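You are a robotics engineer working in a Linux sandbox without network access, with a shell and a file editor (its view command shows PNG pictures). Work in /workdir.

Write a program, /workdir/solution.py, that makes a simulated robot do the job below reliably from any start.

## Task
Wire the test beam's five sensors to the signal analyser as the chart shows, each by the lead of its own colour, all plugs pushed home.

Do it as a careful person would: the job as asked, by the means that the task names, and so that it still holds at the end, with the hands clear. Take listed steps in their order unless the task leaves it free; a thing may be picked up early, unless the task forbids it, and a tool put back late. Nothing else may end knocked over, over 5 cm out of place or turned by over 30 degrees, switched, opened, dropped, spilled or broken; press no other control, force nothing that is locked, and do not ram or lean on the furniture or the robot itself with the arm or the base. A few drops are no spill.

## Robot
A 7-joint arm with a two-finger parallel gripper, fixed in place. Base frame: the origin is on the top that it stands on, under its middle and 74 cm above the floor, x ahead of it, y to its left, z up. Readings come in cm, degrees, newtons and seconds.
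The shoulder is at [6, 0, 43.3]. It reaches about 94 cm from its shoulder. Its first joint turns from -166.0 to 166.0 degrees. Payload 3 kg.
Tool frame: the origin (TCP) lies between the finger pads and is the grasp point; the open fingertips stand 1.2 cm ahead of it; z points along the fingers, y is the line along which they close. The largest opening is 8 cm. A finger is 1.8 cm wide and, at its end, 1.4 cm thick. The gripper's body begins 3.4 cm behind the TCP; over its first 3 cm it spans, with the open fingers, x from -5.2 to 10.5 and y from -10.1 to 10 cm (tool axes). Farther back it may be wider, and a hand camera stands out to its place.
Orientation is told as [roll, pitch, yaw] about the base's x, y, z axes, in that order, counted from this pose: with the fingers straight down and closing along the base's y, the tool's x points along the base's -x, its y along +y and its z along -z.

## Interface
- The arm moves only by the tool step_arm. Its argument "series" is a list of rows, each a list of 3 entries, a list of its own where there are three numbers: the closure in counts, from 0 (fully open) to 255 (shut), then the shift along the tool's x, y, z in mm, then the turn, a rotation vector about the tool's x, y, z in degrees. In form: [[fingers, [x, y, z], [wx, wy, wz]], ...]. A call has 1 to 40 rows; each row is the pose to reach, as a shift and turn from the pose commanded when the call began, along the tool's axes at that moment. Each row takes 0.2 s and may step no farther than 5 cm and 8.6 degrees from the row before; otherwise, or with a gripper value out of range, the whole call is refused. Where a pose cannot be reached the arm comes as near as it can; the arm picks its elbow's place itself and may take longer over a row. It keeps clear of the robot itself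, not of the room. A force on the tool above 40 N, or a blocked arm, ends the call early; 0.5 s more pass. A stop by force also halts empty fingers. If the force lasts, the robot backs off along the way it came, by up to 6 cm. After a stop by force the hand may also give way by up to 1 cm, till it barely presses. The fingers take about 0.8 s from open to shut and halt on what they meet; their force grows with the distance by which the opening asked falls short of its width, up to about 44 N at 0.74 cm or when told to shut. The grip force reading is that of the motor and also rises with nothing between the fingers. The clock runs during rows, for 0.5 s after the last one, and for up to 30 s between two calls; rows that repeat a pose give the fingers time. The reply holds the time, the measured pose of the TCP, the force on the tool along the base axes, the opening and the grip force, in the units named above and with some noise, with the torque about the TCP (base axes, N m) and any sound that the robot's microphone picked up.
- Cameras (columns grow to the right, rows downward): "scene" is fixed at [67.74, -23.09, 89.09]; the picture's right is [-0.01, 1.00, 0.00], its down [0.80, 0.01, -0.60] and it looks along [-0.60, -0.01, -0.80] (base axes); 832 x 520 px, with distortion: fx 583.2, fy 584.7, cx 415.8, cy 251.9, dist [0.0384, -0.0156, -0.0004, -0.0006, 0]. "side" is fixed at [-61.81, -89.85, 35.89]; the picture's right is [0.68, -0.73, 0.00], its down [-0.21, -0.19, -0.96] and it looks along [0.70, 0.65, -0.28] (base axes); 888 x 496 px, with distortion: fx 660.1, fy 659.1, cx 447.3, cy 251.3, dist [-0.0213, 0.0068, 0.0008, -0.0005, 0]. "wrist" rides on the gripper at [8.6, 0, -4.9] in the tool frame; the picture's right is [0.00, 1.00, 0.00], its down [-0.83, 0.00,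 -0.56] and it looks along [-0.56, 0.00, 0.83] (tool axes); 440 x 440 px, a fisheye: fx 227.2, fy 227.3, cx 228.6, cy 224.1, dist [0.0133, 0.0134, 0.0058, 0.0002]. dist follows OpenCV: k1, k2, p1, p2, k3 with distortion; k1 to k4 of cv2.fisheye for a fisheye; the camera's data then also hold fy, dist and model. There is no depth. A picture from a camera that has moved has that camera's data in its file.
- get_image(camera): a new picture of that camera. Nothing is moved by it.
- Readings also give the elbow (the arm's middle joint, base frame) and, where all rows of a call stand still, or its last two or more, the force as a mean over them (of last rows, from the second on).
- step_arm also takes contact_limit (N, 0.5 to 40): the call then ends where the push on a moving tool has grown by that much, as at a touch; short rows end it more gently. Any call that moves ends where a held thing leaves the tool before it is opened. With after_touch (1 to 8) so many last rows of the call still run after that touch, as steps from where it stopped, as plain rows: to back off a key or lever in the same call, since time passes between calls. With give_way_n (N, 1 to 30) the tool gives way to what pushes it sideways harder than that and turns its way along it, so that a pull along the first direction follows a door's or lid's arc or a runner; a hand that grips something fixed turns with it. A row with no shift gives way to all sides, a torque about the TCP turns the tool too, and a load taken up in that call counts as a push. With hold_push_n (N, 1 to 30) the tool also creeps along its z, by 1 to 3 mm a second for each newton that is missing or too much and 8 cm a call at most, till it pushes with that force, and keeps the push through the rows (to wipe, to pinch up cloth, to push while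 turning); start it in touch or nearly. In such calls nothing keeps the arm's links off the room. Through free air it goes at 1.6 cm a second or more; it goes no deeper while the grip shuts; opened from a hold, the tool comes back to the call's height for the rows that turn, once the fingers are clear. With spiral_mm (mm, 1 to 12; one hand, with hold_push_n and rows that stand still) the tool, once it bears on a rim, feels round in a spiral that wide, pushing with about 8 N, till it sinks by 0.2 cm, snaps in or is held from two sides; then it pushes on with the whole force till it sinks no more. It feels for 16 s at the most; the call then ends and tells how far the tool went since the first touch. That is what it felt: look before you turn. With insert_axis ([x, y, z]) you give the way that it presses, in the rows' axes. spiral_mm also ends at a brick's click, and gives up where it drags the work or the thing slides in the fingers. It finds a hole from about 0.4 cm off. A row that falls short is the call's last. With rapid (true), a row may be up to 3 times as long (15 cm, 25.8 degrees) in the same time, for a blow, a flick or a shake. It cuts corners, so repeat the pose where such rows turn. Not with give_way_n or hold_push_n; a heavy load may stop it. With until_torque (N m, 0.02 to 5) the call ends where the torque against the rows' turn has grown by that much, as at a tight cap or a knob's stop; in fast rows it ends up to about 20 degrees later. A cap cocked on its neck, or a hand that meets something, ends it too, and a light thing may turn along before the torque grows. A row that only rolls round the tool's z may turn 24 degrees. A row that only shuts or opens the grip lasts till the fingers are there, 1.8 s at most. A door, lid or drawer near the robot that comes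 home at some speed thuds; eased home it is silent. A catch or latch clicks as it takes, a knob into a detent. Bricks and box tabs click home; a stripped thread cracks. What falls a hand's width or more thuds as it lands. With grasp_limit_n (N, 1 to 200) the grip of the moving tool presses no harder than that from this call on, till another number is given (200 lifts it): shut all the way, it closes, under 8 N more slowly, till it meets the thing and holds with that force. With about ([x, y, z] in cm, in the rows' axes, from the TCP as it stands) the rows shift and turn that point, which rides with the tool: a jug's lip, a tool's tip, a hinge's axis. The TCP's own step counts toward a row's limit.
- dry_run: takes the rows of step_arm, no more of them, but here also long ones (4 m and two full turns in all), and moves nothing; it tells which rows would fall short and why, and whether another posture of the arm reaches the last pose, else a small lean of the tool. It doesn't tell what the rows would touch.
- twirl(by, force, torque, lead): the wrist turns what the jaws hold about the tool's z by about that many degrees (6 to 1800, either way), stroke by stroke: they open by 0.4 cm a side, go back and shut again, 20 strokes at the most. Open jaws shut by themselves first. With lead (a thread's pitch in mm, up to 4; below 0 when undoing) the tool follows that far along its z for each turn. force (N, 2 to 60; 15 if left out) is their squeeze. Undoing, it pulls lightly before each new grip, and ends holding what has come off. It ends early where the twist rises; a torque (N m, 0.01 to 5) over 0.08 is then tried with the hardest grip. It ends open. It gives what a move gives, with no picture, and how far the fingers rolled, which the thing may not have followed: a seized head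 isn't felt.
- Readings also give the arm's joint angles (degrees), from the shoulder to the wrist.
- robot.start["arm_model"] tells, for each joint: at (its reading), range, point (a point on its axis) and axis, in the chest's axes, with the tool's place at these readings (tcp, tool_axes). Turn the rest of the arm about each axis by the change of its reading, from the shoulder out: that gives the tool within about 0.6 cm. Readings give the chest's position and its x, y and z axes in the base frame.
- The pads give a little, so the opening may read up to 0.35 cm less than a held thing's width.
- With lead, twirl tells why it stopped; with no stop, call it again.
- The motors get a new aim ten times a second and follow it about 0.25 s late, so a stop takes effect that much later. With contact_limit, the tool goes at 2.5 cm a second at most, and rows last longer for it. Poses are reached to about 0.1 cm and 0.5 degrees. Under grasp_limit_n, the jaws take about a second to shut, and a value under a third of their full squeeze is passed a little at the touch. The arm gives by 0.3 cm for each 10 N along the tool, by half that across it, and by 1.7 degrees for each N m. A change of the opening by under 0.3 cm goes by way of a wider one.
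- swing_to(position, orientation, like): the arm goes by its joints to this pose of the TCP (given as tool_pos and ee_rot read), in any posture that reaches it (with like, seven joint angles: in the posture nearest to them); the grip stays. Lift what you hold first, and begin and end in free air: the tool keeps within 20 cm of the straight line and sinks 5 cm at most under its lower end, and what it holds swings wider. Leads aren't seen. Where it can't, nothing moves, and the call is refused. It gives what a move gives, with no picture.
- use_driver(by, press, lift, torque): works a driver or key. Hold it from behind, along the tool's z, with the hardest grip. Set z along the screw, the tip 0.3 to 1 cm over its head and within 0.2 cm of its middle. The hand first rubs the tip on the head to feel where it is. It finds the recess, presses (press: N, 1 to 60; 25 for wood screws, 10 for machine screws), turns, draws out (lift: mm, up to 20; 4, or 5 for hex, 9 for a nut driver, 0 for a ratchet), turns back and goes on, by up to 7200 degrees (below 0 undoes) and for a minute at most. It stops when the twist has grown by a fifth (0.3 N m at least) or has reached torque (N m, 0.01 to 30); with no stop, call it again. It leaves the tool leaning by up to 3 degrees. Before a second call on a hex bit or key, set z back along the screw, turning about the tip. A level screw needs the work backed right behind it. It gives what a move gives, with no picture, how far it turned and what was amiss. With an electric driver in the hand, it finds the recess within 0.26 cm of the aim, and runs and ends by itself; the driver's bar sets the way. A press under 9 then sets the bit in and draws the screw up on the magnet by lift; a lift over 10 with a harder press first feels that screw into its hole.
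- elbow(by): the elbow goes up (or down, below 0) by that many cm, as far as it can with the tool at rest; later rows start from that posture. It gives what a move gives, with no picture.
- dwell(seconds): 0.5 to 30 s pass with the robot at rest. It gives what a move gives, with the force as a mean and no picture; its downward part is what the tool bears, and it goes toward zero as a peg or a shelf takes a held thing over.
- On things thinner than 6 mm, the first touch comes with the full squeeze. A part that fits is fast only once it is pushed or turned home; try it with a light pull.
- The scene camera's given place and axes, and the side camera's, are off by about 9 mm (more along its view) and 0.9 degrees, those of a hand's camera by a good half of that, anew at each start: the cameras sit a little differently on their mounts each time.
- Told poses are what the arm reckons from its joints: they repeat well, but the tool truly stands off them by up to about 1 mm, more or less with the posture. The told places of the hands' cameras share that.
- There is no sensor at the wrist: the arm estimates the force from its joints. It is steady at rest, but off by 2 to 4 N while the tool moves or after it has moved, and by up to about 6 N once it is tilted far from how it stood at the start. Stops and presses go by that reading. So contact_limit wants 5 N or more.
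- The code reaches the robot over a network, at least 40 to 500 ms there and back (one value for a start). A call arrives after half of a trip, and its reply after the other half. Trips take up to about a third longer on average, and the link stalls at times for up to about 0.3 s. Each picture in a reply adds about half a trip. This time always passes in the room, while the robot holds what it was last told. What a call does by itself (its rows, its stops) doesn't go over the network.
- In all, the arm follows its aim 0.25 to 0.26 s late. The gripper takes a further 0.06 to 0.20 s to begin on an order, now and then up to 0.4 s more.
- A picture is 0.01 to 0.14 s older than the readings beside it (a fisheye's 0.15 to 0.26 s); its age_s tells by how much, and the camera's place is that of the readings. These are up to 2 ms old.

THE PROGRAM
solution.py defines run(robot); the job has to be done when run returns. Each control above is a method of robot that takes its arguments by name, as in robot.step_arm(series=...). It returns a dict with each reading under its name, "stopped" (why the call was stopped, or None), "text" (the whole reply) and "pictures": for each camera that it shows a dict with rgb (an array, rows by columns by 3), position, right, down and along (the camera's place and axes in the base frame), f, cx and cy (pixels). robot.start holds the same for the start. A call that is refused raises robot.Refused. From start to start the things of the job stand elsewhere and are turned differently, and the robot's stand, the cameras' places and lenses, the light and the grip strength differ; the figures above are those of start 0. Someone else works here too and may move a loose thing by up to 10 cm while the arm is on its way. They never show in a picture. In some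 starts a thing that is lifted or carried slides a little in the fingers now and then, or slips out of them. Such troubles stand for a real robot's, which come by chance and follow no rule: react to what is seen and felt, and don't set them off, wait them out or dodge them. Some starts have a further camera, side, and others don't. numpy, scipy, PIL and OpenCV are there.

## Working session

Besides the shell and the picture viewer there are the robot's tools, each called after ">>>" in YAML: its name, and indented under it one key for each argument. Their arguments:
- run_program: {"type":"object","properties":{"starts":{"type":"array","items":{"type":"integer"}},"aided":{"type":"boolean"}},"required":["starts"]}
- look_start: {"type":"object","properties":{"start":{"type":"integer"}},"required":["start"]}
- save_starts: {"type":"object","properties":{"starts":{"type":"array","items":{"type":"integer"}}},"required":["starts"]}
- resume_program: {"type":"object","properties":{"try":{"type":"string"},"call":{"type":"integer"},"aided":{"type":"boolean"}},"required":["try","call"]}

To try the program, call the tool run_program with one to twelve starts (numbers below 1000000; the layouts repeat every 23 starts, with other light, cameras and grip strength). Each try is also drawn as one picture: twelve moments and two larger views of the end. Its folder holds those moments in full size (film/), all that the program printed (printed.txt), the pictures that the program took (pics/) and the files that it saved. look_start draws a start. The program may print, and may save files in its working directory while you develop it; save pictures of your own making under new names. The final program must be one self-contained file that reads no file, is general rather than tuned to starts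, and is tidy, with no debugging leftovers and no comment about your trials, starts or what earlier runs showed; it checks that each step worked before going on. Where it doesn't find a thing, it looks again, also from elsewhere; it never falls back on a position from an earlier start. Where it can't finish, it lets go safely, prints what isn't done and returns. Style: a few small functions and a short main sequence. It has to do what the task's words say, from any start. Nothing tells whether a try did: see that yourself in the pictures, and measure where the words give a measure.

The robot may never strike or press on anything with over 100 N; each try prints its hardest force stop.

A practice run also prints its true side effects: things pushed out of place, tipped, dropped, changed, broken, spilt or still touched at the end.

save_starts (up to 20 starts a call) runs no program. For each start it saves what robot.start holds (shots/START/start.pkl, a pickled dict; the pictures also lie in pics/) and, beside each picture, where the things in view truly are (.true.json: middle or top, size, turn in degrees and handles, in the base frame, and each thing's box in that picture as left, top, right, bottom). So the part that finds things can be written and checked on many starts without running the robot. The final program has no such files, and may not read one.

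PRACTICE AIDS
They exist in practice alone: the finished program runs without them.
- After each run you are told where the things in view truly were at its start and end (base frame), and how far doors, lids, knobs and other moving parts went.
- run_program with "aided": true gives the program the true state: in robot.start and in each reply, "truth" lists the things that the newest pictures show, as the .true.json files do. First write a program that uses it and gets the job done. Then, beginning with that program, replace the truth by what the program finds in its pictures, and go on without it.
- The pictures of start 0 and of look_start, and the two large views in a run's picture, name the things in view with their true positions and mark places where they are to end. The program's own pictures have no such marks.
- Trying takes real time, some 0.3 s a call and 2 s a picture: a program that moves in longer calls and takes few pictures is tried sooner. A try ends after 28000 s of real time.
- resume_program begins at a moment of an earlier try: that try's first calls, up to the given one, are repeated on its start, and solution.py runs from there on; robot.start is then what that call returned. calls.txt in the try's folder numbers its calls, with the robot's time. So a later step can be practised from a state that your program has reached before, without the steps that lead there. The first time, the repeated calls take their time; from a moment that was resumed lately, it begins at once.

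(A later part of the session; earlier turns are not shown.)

>>> run_program:
  starts: [2001,2002,2003,2004,2005,2006,2007,2008,2009,2010,2011,2012]

```text
start 2001: the program ran to its end; ended at 735 s after 271 calls; force stops 0; side effects: none; picture: runs/036_start2001/film.png
truly, at the start (base frame, cm): red lead middle [-7.1, -31.8, 0.3]; red plug middle [-8.8, -18.9, 0.7], turned 180.0 degrees; red plug middle [-4.8, -18.9, 0.7], turned 0.0 degrees; yellow lead middle [9.3, -60.9, 0.3]; yellow plug middle [-3.6, -62.9, 0.7], turned -90.0 degrees; yellow plug middle [-3.6, -58.9, 0.7], turned 90.0 degrees; green lead middle [0.0, -31.9, 0.3]; green plug middle [-2.0, -18.9, 0.7], turned 180.0 degrees; green plug middle [1.9, -18.9, 0.7], turned 0.0 degrees; blue lead middle [11.5, -51.8, 0.3]; blue plug middle [-1.1, -55.0, 0.7], turned -85.0 degrees; blue plug middle [-1.5, -51.0, 0.7], turned 96.0 degrees; white lead middle [7.1, -33.2, 0.3]; white plug middle [5.0, -20.2, 0.7], turned 180.0 degrees; white plug middle [8.9, -20.3, 0.7], turned 0.0 degrees; signal analyser middle [23.2, -26.3, 2.6], turned -89.0 degrees
truly, at the end (base frame, cm): red lead middle [21.9, -5.6, 7.7]; red plug middle [23.1, -20.3, 6.5], turned 168.0 degrees; red plug middle [22.5, 13.0, 6.9], turned 148.0 degrees; yellow lead middle [22.3, -9.7, 7.3]; yellow plug middle [23.2, -24.3, 6.5], turned 175.0 degrees; yellow plug middle [22.5, 8.2, 6.9], turned 105.0 degrees; green lead middle [24.6, -8.2, 6.1]; green plug middle [22.9, -16.3, 6.5], turned 167.0 degrees; green plug middle [22.5, 3.4, 6.9], turned 75.0 degrees; blue lead middle [24.6, -20.4, 8.1]; blue plug middle [22.5, -1.4, 6.9], turned -76.0 degrees; blue plug middle [23.5, -36.2, 6.5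], turned 179.0 degrees; white lead middle [24.7, -21.0, 7.3]; white plug middle [23.3, -28.3, 6.5], turned 170.0 degrees; white plug middle [22.5, -6.2, 6.9], turned 147.0 degrees; signal analyser middle [23.2, -26.3, 2.6], turned -89.0 degrees
truly, parts that move: desk lamp switch slides from 0 (shut) to 2 (open) mm: -0 at the start, -0 to -0 on the way, -0 at the end
All five sensors are wired.

start 2002: the program ran to its end; ended at 803 s after 306 calls; force stops 0; side effects: none; picture: runs/036_start2002/film.png
truly, at the start (base frame, cm): red lead middle [-7.6, -29.7, 0.3]; red plug middle [-9.0, -16.7, 0.7], turned 177.0 degrees; red plug middle [-5.0, -16.9, 0.7], turned -2.0 degrees; yellow lead middle [9.3, -60.9, 0.3]; yellow plug middle [-3.6, -62.9, 0.7], turned -90.0 degrees; yellow plug middle [-3.6, -58.9, 0.7], turned 90.0 degrees; green lead middle [-0.1, -31.8, 0.3]; green plug middle [-2.0, -18.9, 0.7], turned 180.0 degrees; green plug middle [2.0, -18.9, 0.7], turned 0.0 degrees; blue lead middle [16.2, -49.4, 0.3]; blue plug middle [5.0, -55.9, 0.7], turned -69.0 degrees; blue plug middle [3.5, -52.3, 0.7], turned 111.0 degrees; white lead middle [7.2, -29.7, 0.3]; white plug middle [5.0, -16.8, 0.7], turned 180.0 degrees; white plug middle [9.0, -16.9, 0.7], turned 0.0 degrees
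truly, at the end (base frame, cm): red lead middle [24.3, -5.0, 7.1]; red plug middle [23.5, -18.4, 6.5], turned 171.0 degrees; red plug middle [22.5, 13.0, 6.9], turned 151.0 degrees; yellow lead middle [23.2, -8.6, 7.3]; yellow plug middle [23.4, -22.4, 6.5], turned 165.0 degrees; yellow plug middle [22.5, 8.2, 6.9], turned 76.0 degrees; green lead middle [25.1, -6.5, 5.4]; green plug middle [23.5, -14.4, 6.5], turned 178.0 degrees; green plug middle [22.5, 3.4, 6.9], turned 104.0 degrees; blue lead middle [22.3, -19.6, 9.7]; blue plug middle [23.2, -34.4, 6.5], turned 169.0 degrees; blue plug middle [22.4, -1.4, 7.0], turned 44.0 degrees; white lead middle [25.3, -19.6, 7.1]; white plug middle [23.3, -26.4, 6.5], turned 170.0 degrees; white plug middle [22.5, -6.2, 6.9], turned 75.0 degrees; signal analyser middle [23.4, -24.4, 2.6], turned -91.0 degrees
truly, parts that move: desk lamp switch slides from 0 (shut) to 2 (open) mm: -0 at the start, -0 to -0 on the way, -0 at the end
A step did not work: the white plug was hemmed in.
All five sensors are wired.

start 2003: the program ran to its end; ended at 973 s after 364 calls; force stops 0; side effects: none; picture: runs/036_start2003/film.png
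truly, at the start (base frame, cm): red lead middle [-7.2, -32.1, 0.3]; red plug middle [-8.9, -19.2, 0.7], turned 180.0 degrees; red plug middle [-4.9, -19.2, 0.7], turned 0.0 degrees; yellow lead middle [15.2, -61.5, 0.3]; yellow plug middle [2.2, -63.1, 0.7], turned -92.0 degrees; yellow plug middle [2.4, -59.1, 0.7], turned 88.0 degrees; green lead middle [0.0, -31.9, 0.3]; green plug middle [-2.0, -18.9, 0.7], turned 180.0 degrees; green plug middle [2.0, -18.9, 0.7], turned 0.0 degrees; blue lead middle [12.0, -52.9, 0.3]; blue plug middle [-0.9, -55.0, 0.7], turned -89.0 degrees; blue plug middle [-0.9, -51.1, 0.7], turned 91.0 degrees; white lead middle [7.1, -31.8, 0.3]; white plug middle [4.8, -18.9, 0.7], turned 180.0 degrees; white plug middle [8.8, -18.9, 0.7], turned 0.0 degrees; signal analyser middle [22.7, -25.5, 2.6], turned -89.0 degrees
truly, at the end (base frame, cm): red lead middle [21.7, -5.5, 7.7]; red plug middle [22.5, -19.5, 6.5], turned 168.0 degrees; red plug middle [22.5, 13.0, 6.9], turned 118.0 degrees; yellow lead middle [22.0, -9.6, 7.2]; yellow plug middle [22.6, -23.5, 6.6], turned 171.0 degrees; yellow plug middle [22.5, 8.2, 6.9], turned 136.0 degrees; green lead middle [24.2, -7.9, 5.8]; green plug middle [22.4, -15.5, 6.5], turned 179.0 degrees; green plug middle [22.5, 3.4, 6.9], turned 145.0 degrees; blue lead middle [24.7, -15.2, 9.4]; blue plug middle [22.6, -1.3, 7.0], turned 75.0 degrees; blue plug middle [22.9, -35.4, 6.6], turned 165.0 degrees; white lead middle [24.6, -20.1, 7.1]; white plug middle [22.7, -27.5, 6.5], turned 172.0 degrees; white plug middle [22.5, -6.2, 6.9], turned 60.0 degrees; signal analyser middle [22.7, -25.5, 2.6], turned -89.0 degrees
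truly, parts that move: desk lamp switch slides from 0 (shut) to 2 (open) mm: -0 at the start, -0 to -0 on the way, -0 at the end
A step did not work: the white plug was hemmed in.
A step did not work: a plug did not go into its socket.
A step did not work: the blue plug is not held well.
All five sensors are wired.

start 2004: the program ran to its end; ended at 720 s after 286 calls; force stops 0; side effects: none; picture: runs/036_start2004/film.png
truly, at the start (base frame, cm): red lead middle [-7.1, -31.8, 0.3]; red plug middle [-8.8, -18.9, 0.7], turned 180.0 degrees; red plug middle [-4.8, -18.9, 0.7], turned 0.0 degrees; yellow lead middle [19.5, -64.4, 0.4]; yellow plug middle [6.5, -63.1, 0.7], turned 75.0 degrees; yellow plug middle [7.6, -59.2, 0.7], turned 75.0 degrees; green lead middle [0.0, -31.9, 0.3]; green plug middle [-2.0, -18.9, 0.7], turned 180.0 degrees; green plug middle [1.9, -18.9, 0.7], turned 0.0 degrees; blue lead middle [10.2, -61.1, 0.3]; blue plug middle [-1.0, -54.2, 0.7], turned -130.0 degrees; blue plug middle [1.5, -51.2, 0.7], turned 50.0 degrees; white lead middle [7.1, -31.8, 0.3]; white plug middle [4.8, -18.9, 0.7], turned 180.0 degrees; white plug middle [8.8, -18.9, 0.7], turned 0.0 degrees; signal analyser middle [22.1, -24.8, 2.6], turned -92.0 degrees
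truly, at the end (base frame, cm): red lead middle [21.6, -5.5, 7.9]; red plug middle [22.3, -18.8, 6.5], turned 163.0 degrees; red plug middle [22.5, 13.0, 6.9], turned 156.0 degrees; yellow lead middle [21.5, -9.1, 7.5]; yellow plug middle [22.1, -22.8, 6.5], turned 173.0 degrees; yellow plug middle [22.5, 8.2, 6.9], turned 73.0 degrees; green lead middle [24.7, -7.8, 6.4]; green plug middle [22.5, -14.8, 6.5], turned 168.0 degrees; green plug middle [22.5, 3.4, 7.0], turned 154.0 degrees; blue lead middle [22.8, -19.8, 8.5]; blue plug middle [21.6, -34.8, 6.5], turned 166.0 degrees; blue plug middle [22.5, -1.4, 6.9], turned 134.0 degrees; white lead middle [24.4, -19.9, 7.0]; white plug middle [22.0, -26.8, 6.5], turned 161.0 degrees; white plug middle [22.4, -6.2, 7.0], turned 44.0 degrees; signal analyser middle [22.1, -24.8, 2.6], turned -92.0 degrees
truly, parts that move: desk lamp switch slides from 0 (shut) to 2 (open) mm: -0 at the start, -0 to -0 on the way, -0 at the end
A step did not work: the white plug was hemmed in.
All five sensors are wired.

start 2005: the program ran to its end; ended at 758 s after 303 calls; force stops 0; side effects: none; picture: runs/036_start2005/film.png
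truly, at the start (base frame, cm): red lead middle [-7.1, -31.8, 0.3]; red plug middle [-8.8, -18.9, 0.7], turned 180.0 degrees; red plug middle [-4.8, -18.9, 0.7], turned 0.0 degrees; yellow lead middle [9.3, -61.4, 0.3]; yellow plug middle [-3.6, -62.9, 0.7], turned -90.0 degrees; yellow plug middle [-3.6, -58.9, 0.7], turned 90.0 degrees; green lead middle [0.0, -31.9, 0.3]; green plug middle [-2.0, -18.9, 0.7], turned 180.0 degrees; green plug middle [1.9, -18.9, 0.7], turned 0.0 degrees; blue lead middle [12.6, -54.3, 0.3]; blue plug middle [-0.4, -55.4, 0.7], turned -96.0 degrees; blue plug middle [0.0, -51.5, 0.7], turned 85.0 degrees; white lead middle [7.1, -31.8, 0.3]; white plug middle [4.8, -18.9, 0.7], turned 180.0 degrees; white plug middle [8.8, -18.9, 0.7], turned 0.0 degrees; signal analyser middle [22.3, -26.1, 2.6], turned -93.0 degrees
truly, at the end (base frame, cm): red lead middle [21.3, -5.3, 7.6]; red plug middle [22.6, -20.1, 6.5], turned 160.0 degrees; red plug middle [21.6, 13.0, 6.9], turned 74.0 degrees; yellow lead middle [21.6, -10.0, 8.1]; yellow plug middle [22.4, -24.0, 6.5], turned 158.0 degrees; yellow plug middle [21.6, 8.2, 6.9], turned 115.0 degrees; green lead middle [24.2, -8.0, 6.0]; green plug middle [22.7, -16.1, 6.5], turned 165.0 degrees; green plug middle [21.7, 3.5, 6.9], turned 125.0 degrees; blue lead middle [21.5, -20.3, 9.9]; blue plug middle [21.8, -36.0, 6.5], turned 160.0 degrees; blue plug middle [21.6, -1.3, 6.9], turned 71.0 degrees; white lead middle [24.3, -20.2, 7.1]; white plug middle [22.2, -28.1, 6.5], turned 179.0 degrees; white plug middle [21.7, -6.1, 6.9], turned 47.0 degrees; signal analyser middle [22.3, -26.1, 2.6], turned -93.0 degrees
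truly, parts that move: desk lamp switch slides from 0 (shut) to 2 (open) mm: -0 at the start, -0 to -0 on the way, -0 at the end
A step did not work: the white plug was hemmed in.
A step did not work: the blue plug was hemmed in.
All five sensors are wired.

start 2006: the program ran to its end; ended at 778 s after 293 calls; force stops 0; side effects: none; picture: runs/036_start2006/film.png
truly, at the start (base frame, cm): red lead middle [-7.1, -31.8, 0.3]; red plug middle [-8.8, -18.9, 0.7], turned 180.0 degrees; red plug middle [-4.8, -18.9, 0.7], turned 0.0 degrees; yellow lead middle [9.3, -60.9, 0.3]; yellow plug middle [-3.6, -62.9, 0.7], turned -90.0 degrees; yellow plug middle [-3.6, -58.9, 0.7], turned 90.0 degrees; green lead middle [0.0, -31.9, 0.3]; green plug middle [-2.0, -18.9, 0.7], turned 180.0 degrees; green plug middle [1.9, -18.9, 0.7], turned 0.0 degrees; blue lead middle [18.6, -48.3, 0.3]; blue plug middle [7.8, -55.5, 0.7], turned -65.0 degrees; blue plug middle [6.1, -51.9, 0.7], turned 115.0 degrees; white lead middle [7.1, -31.8, 0.3]; white plug middle [4.8, -18.9, 0.7], turned 180.0 degrees; white plug middle [8.8, -18.9, 0.7], turned 0.0 degrees
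truly, at the end (base frame, cm): red lead middle [23.6, -5.0, 7.1]; red plug middle [22.3, -17.8, 6.5], turned 166.0 degrees; red plug middle [21.4, 13.0, 6.9], turned 151.0 degrees; yellow lead middle [21.6, -9.3, 7.5]; yellow plug middle [22.3, -21.8, 6.5], turned 166.0 degrees; yellow plug middle [21.7, 8.2, 6.9], turned 138.0 degrees; green lead middle [23.8, -6.7, 6.1]; green plug middle [22.2, -13.8, 6.6], turned 165.0 degrees; green plug middle [22.0, 3.5, 6.9], turned 143.0 degrees; blue lead middle [22.9, -19.6, 8.1]; blue plug middle [22.4, -33.8, 6.5], turned 163.0 degrees; blue plug middle [22.3, -1.3, 6.9], turned 78.0 degrees; white lead middle [24.8, -19.4, 7.0]; white plug middle [22.4, -25.8, 6.5], turned 172.0 degrees; white plug middle [22.7, -6.1, 6.9], turned 63.0 degrees; signal analyser middle [22.3, -23.8, 2.6], turned -90.0 degrees
truly, parts that move: desk lamp switch slides from 0 (shut) to 2 (open) mm: -0 at the start, -0 to -0 on the way, -0 at the end
A step did not work: the white plug was hemmed in.
All five sensors are wired.

start 2007: the program ran to its end; ended at 772 s after 280 calls; force stops 0; side effects: none; picture: runs/036_start2007/film.png
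truly, at the start (base frame, cm): red lead middle [-7.1, -31.8, 0.3]; red plug middle [-8.8, -18.9, 0.7], turned 180.0 degrees; red plug middle [-4.8, -18.9, 0.7], turned 0.0 degrees; yellow lead middle [11.0, -62.8, 0.3]; yellow plug middle [-2.0, -63.2, 0.7], turned -96.0 degrees; yellow plug middle [-1.6, -59.3, 0.7], turned 84.0 degrees; green lead middle [0.0, -31.9, 0.3]; green plug middle [-2.0, -18.9, 0.7], turned 180.0 degrees; green plug middle [1.9, -18.9, 0.7], turned 0.0 degrees; blue lead middle [12.4, -55.4, 0.3]; blue plug middle [-0.6, -55.6, 0.7], turned -99.0 degrees; blue plug middle [0.0, -51.7, 0.7], turned 82.0 degrees; white lead middle [7.1, -31.8, 0.3]; white plug middle [4.8, -18.9, 0.7], turned 180.0 degrees; white plug middle [8.8, -18.9, 0.7], turned 0.0 degrees; channel chart middle [47.0, -12.5, 13.3], turned -93.0 degrees
truly, at the end (base frame, cm): red lead middle [22.0, -5.6, 7.8]; red plug middle [23.0, -20.0, 6.5], turned 166.0 degrees; red plug middle [22.5, 13.0, 6.9], turned 135.0 degrees; yellow lead middle [22.3, -9.5, 7.3]; yellow plug middle [23.0, -24.0, 6.5], turned 168.0 degrees; yellow plug middle [22.5, 8.2, 6.9], turned 63.0 degrees; green lead middle [24.6, -8.1, 5.8]; green plug middle [23.0, -16.0, 6.5], turned 177.0 degrees; green plug middle [22.5, 3.4, 6.9], turned 154.0 degrees; blue lead middle [24.0, -20.3, 8.1]; blue plug middle [23.0, -36.0, 6.5], turned 162.0 degrees; blue plug middle [22.5, -1.4, 6.9], turned 155.0 degrees; white lead middle [24.6, -20.4, 7.1]; white plug middle [23.0, -28.0, 6.5], turned 172.0 degrees; white plug middle [22.5, -6.2, 6.9], turned 88.0 degrees; signal analyser middle [23.0, -26.0, 2.6], turned -90.0 degrees
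truly, parts that move: desk lamp switch slides from 0 (shut) to 2 (open) mm: -0 at the start, -0 to -0 on the way, -0 at the end
A step did not work: the white plug was hemmed in.
All five sensors are wired.

start 2008: the program ran to its end; ended at 715 s after 279 calls; force stops 0; side effects: none; picture: runs/036_start2008/film.png
truly, at the start (base frame, cm): red lead middle [-7.1, -36.8, 0.3]; red plug middle [-8.8, -23.9, 0.7], turned 180.0 degrees; red plug middle [-4.8, -23.9, 0.7], turned 0.0 degrees; yellow lead middle [9.3, -66.3, 0.4]; yellow plug middle [-3.6, -67.7, 0.7], turned -90.0 degrees; yellow plug middle [-3.6, -63.7, 0.7], turned -90.0 degrees; green lead middle [0.0, -36.9, 0.3]; green plug middle [-2.0, -23.9, 0.7], turned 180.0 degrees; green plug middle [1.9, -23.9, 0.7], turned 0.0 degrees; blue lead middle [16.7, -62.9, 0.3]; blue plug middle [3.7, -61.1, 0.7], turned -108.0 degrees; blue plug middle [4.9, -57.5, 0.7], turned 73.0 degrees; white lead middle [7.1, -36.8, 0.3]; white plug middle [4.8, -23.9, 0.7], turned 180.0 degrees; white plug middle [8.8, -23.9, 0.7], turned 0.0 degrees
truly, at the end (base frame, cm): red lead middle [22.7, -10.4, 7.8]; red plug middle [24.8, -25.0, 6.5], turned 147.0 degrees; red plug middle [22.5, 8.0, 6.9], turned 62.0 degrees; yellow lead middle [22.5, -14.7, 8.2]; yellow plug middle [23.5, -28.9, 6.5], turned 155.0 degrees; yellow plug middle [22.5, 3.2, 6.9], turned 62.0 degrees; green lead middle [26.8, -13.6, 6.1]; green plug middle [26.0, -21.3, 6.6], turned 147.0 degrees; green plug middle [22.5, -1.6, 6.9], turned 117.0 degrees; blue lead middle [21.0, -24.8, 9.5]; blue plug middle [19.8, -40.3, 6.5], turned 167.0 degrees; blue plug middle [22.5, -6.4, 6.9], turned 60.0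 degrees; white lead middle [23.8, -26.0, 8.1]; white plug middle [22.3, -32.7, 6.5], turned 149.0 degrees; white plug middle [22.5, -11.2, 6.9], turned 64.0 degrees; signal analyser middle [22.9, -30.8, 2.6], turned -108.0 degrees
truly, parts that move: desk lamp switch slides from 0 (shut) to 2 (open) mm: -0 at the start, -0 to -0 on the way, -0 at the end
A step did not work: the white plug was hemmed in.
All five sensors are wired.

start 2009: the program ran to its end; ended at 768 s after 314 calls; force stops 0; side effects: none; picture: runs/036_start2009/film.png
truly, at the start (base frame, cm): red lead middle [-7.1, -31.8, 0.3]; red plug middle [-8.8, -18.9, 0.7], turned 180.0 degrees; red plug middle [-4.8, -18.9, 0.7], turned 0.0 degrees; yellow lead middle [9.3, -61.2, 0.3]; yellow plug middle [-3.6, -62.9, 0.7], turned -90.0 degrees; yellow plug middle [-3.6, -58.9, 0.7], turned 90.0 degrees; green lead middle [0.0, -31.9, 0.3]; green plug middle [-2.0, -18.9, 0.7], turned 180.0 degrees; green plug middle [1.9, -18.9, 0.7], turned 0.0 degrees; blue lead middle [10.1, -53.8, 0.3]; blue plug middle [-2.9, -55.3, 0.7], turned -93.0 degrees; blue plug middle [-2.6, -51.4, 0.7], turned 87.0 degrees; white lead middle [7.1, -31.8, 0.3]; white plug middle [4.8, -18.9, 0.7], turned 180.0 degrees; white plug middle [8.8, -18.9, 0.7], turned 0.0 degrees; signal analyser middle [22.9, -25.2, 2.6], turned -94.0 degrees
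truly, at the end (base frame, cm): red lead middle [23.3, -5.0, 7.3]; red plug middle [23.3, -19.2, 6.5], turned 158.0 degrees; red plug middle [22.4, 12.9, 7.0], turned 87.0 degrees; yellow lead middle [22.2, -9.2, 7.4]; yellow plug middle [23.0, -23.2, 6.5], turned 164.0 degrees; yellow plug middle [22.5, 8.2, 6.9], turned 49.0 degrees; green lead middle [25.9, -8.3, 6.8]; green plug middle [23.5, -15.2, 6.5], turned 166.0 degrees; green plug middle [22.5, 3.4, 6.9], turned 121.0 degrees; blue lead middle [21.9, -19.7, 9.8]; blue plug middle [22.2, -35.2, 6.5], turned 171.0 degrees; blue plug middle [22.5, -1.4, 6.9], turned 59.0 degrees; white lead middle [24.6, -20.0, 7.1]; white plug middle [22.7, -27.2, 6.5], turned 164.0 degrees; white plug middle [22.5, -6.2, 6.9], turned 71.0 degrees; signal analyser middle [22.9, -25.2, 2.6], turned -94.0 degrees
truly, parts that move: desk lamp switch slides from 0 (shut) to 2 (open) mm: -0 at the start, -0 to -0 on the way, -0 at the end
A step did not work: the blue plug was hemmed in.
All five sensors are wired.

start 2010: the program ran to its end; ended at 773 s after 287 calls; force stops 0; side effects: none; picture: runs/036_start2010/film.png
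truly, at the start (base frame, cm): red lead middle [-7.1, -36.8, 0.3]; red plug middle [-8.8, -23.9, 0.7], turned 180.0 degrees; red plug middle [-4.8, -23.9, 0.7], turned 0.0 degrees; yellow lead middle [20.0, -66.1, 0.3]; yellow plug middle [7.5, -68.3, 0.7], turned 89.0 degrees; yellow plug middle [6.9, -62.0, 0.7], turned -102.0 degrees; green lead middle [0.0, -36.9, 0.3]; green plug middle [-1.9, -23.9, 0.7], turned 180.0 degrees; green plug middle [2.0, -23.9, 0.7], turned 0.0 degrees; blue lead middle [12.2, -62.5, 0.4]; blue plug middle [-1.0, -61.5, 0.7], turned 72.0 degrees; blue plug middle [0.3, -57.5, 0.7], turned 72.0 degrees; white lead middle [7.1, -36.8, 0.3]; white plug middle [4.8, -23.9, 0.7], turned 180.0 degrees; white plug middle [8.8, -23.9, 0.7], turned 0.0 degrees
truly, at the end (base frame, cm): red lead middle [21.6, -10.6, 7.7]; red plug middle [22.0, -25.1, 6.6], turned 172.0 degrees; red plug middle [22.5, 8.0, 6.9], turned 104.0 degrees; yellow lead middle [21.9, -14.7, 7.2]; yellow plug middle [22.3, -29.1, 6.6], turned 179.0 degrees; yellow plug middle [22.5, 3.2, 6.9], turned 87.0 degrees; green lead middle [23.7, -12.9, 6.0]; green plug middle [21.6, -21.1, 6.5], turned 167.0 degrees; green plug middle [22.5, -1.6, 6.9], turned 85.0 degrees; blue lead middle [22.2, -24.4, 10.0]; blue plug middle [22.5, -6.4, 6.9], turned 170.0 degrees; blue plug middle [23.2, -41.0, 6.5], turned 150.0 degrees; white lead middle [24.4, -25.6, 7.2]; white plug middle [22.6, -33.1, 6.6], turned 170.0 degrees; white plug middle [22.5, -11.2, 6.9], turned 87.0 degrees; signal analyser middle [22.4, -31.1, 2.6], turned -86.0 degrees
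truly, parts that move: desk lamp switch slides from 0 (shut) to 2 (open) mm: -0 at the start, -0 to -0 on the way, -0 at the end
A step did not work: the white plug was hemmed in.
All five sensors are wired.

start 2011: the program ran to its end; ended at 708 s after 270 calls; force stops 0; side effects: none; picture: runs/036_start2011/film.png
truly, at the start (base frame, cm): red lead middle [-7.1, -31.8, 0.3]; red plug middle [-8.8, -18.9, 0.7], turned 180.0 degrees; red plug middle [-4.8, -18.9, 0.7], turned 0.0 degrees; yellow lead middle [9.3, -60.9, 0.3]; yellow plug middle [-3.6, -62.9, 0.7], turned -90.0 degrees; yellow plug middle [-3.6, -58.9, 0.7], turned 90.0 degrees; green lead middle [0.0, -31.9, 0.3]; green plug middle [-2.0, -18.9, 0.7], turned 180.0 degrees; green plug middle [1.9, -18.9, 0.7], turned 0.0 degrees; blue lead middle [17.6, -49.0, 0.3]; blue plug middle [6.4, -55.6, 0.7], turned -68.0 degrees; blue plug middle [4.9, -52.0, 0.7], turned 112.0 degrees; white lead middle [7.1, -31.8, 0.3]; white plug middle [4.8, -18.9, 0.7], turned 180.0 degrees; white plug middle [8.8, -18.9, 0.7], turned 0.0 degrees; channel chart middle [47.5, -13.8, 13.3], turned -84.0 degrees
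truly, at the end (base frame, cm): red lead middle [21.5, -5.2, 7.2]; red plug middle [22.2, -19.7, 6.5], turned 167.0 degrees; red plug middle [22.5, 13.0, 6.9], turned 92.0 degrees; yellow lead middle [21.9, -9.9, 7.5]; yellow plug middle [22.0, -23.7, 6.5], turned 159.0 degrees; yellow plug middle [22.5, 8.2, 6.9], turned 150.0 degrees; green lead middle [24.2, -8.1, 5.9]; green plug middle [22.3, -15.7, 6.6], turned 166.0 degrees; green plug middle [22.5, 3.4, 6.9], turned 159.0 degrees; blue lead middle [22.6, -20.1, 8.6]; blue plug middle [21.6, -35.7, 6.6], turned 169.0 degrees; blue plug middle [22.4, -1.4, 7.0], turned 137.0 degrees; white lead middle [24.0, -20.2, 7.0]; white plug middle [21.9, -27.7, 6.5], turned 166.0 degrees; white plug middle [22.5, -6.2, 6.9], turned 58.0 degrees; signal analyser middle [22.0, -25.7, 2.6], turned -92.0 degrees
truly, parts that move: desk lamp switch slides from 0 (shut) to 2 (open) mm: -0 at the start, -0 to -0 on the way, -0 at the end
All five sensors are wired.

start 2012: the program ran to its end; ended at 766 s after 287 calls; force stops 0; side effects: none; picture: runs/036_start2012/film.png
truly, at the start (base frame, cm): red lead middle [-7.4, -35.2, 0.3]; red plug middle [-8.9, -22.3, 0.7], turned 178.0 degrees; red plug middle [-4.9, -22.4, 0.7], turned -2.0 degrees; yellow lead middle [9.3, -66.0, 0.3]; yellow plug middle [-3.6, -67.9, 0.7], turned -90.0 degrees; yellow plug middle [-3.6, -63.9, 0.7], turned 90.0 degrees; green lead middle [-0.1, -36.9, 0.3]; green plug middle [-2.0, -23.9, 0.7], turned 180.0 degrees; green plug middle [1.9, -23.9, 0.7], turned 0.0 degrees; blue lead middle [18.1, -59.6, 0.3]; blue plug middle [5.0, -60.4, 0.7], turned -95.0 degrees; blue plug middle [5.4, -56.5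, 0.7], turned 85.0 degrees; white lead middle [7.1, -36.4, 0.3]; white plug middle [5.0, -23.4, 0.7], turned 179.0 degrees; white plug middle [8.9, -23.5, 0.7], turned 0.0 degrees; signal analyser middle [23.0, -31.0, 2.6], turned -90.0 degrees
truly, at the end (base frame, cm): red lead middle [21.9, -10.6, 7.8]; red plug middle [23.0, -25.0, 6.5], turned 166.0 degrees; red plug middle [22.5, 8.0, 6.9], turned 123.0 degrees; yellow lead middle [22.3, -14.9, 7.4]; yellow plug middle [23.0, -29.0, 6.5], turned 166.0 degrees; yellow plug middle [22.5, 3.2, 6.9], turned 149.0 degrees; green lead middle [24.7, -13.2, 6.2]; green plug middle [23.0, -21.0, 6.5], turned 177.0 degrees; green plug middle [22.5, -1.6, 6.9], turned 92.0 degrees; blue lead middle [23.4, -25.5, 8.9]; blue plug middle [23.0, -41.0, 6.5], turned 164.0 degrees; blue plug middle [22.5, -6.4, 6.9], turned 155.0 degrees; white lead middle [24.7, -25.3, 7.1]; white plug middle [23.0, -33.0, 6.5], turned 166.0 degrees; white plug middle [22.5, -11.2, 6.9], turned 64.0 degrees; signal analyser middle [23.0, -31.0, 2.6], turned -90.0 degrees
truly, parts that move: desk lamp switch slides from 0 (shut) to 2 (open) mm: -0 at the start, -0 to -0 on the way, -0 at the end
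A step did not work: the white plug was hemmed in.
All five sensors are wired.
```

View /workdir/runs/036_start2003/film.png

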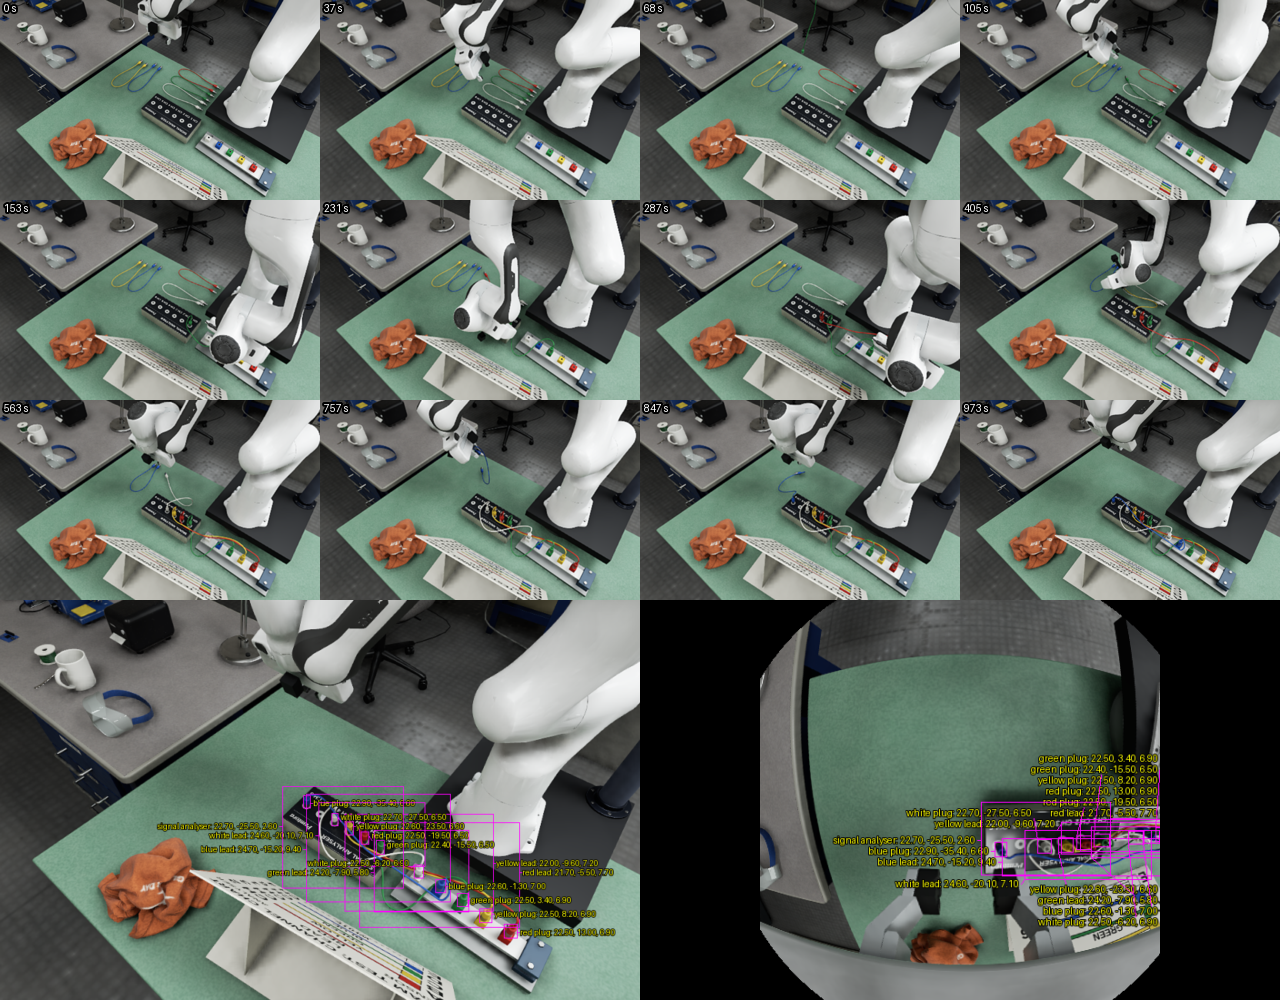

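```bash
cd /workdir; cmp solution.py final_036.py; ls runs/036_start2003/pics | wc -l; sed -n '1,3p;280,284p' runs/036_start2003/calls.txt | cut -c1-260; cat runs/036_start2003/printed.txt
```

```text
104
1 1.9 s step_arm
2 3.8 s swing_to
3 6.9 s step_arm
280 763.5 s step_arm
281 766.1 s step_arm
282 767.6 s step_arm
283 769.1 s step_arm
284 771.1 s step_arm
A step did not work: the white plug was hemmed in.
A step did not work: a plug did not go into its socket.
A step did not work: the blue plug is not held well.
All five sensors are wired.
```

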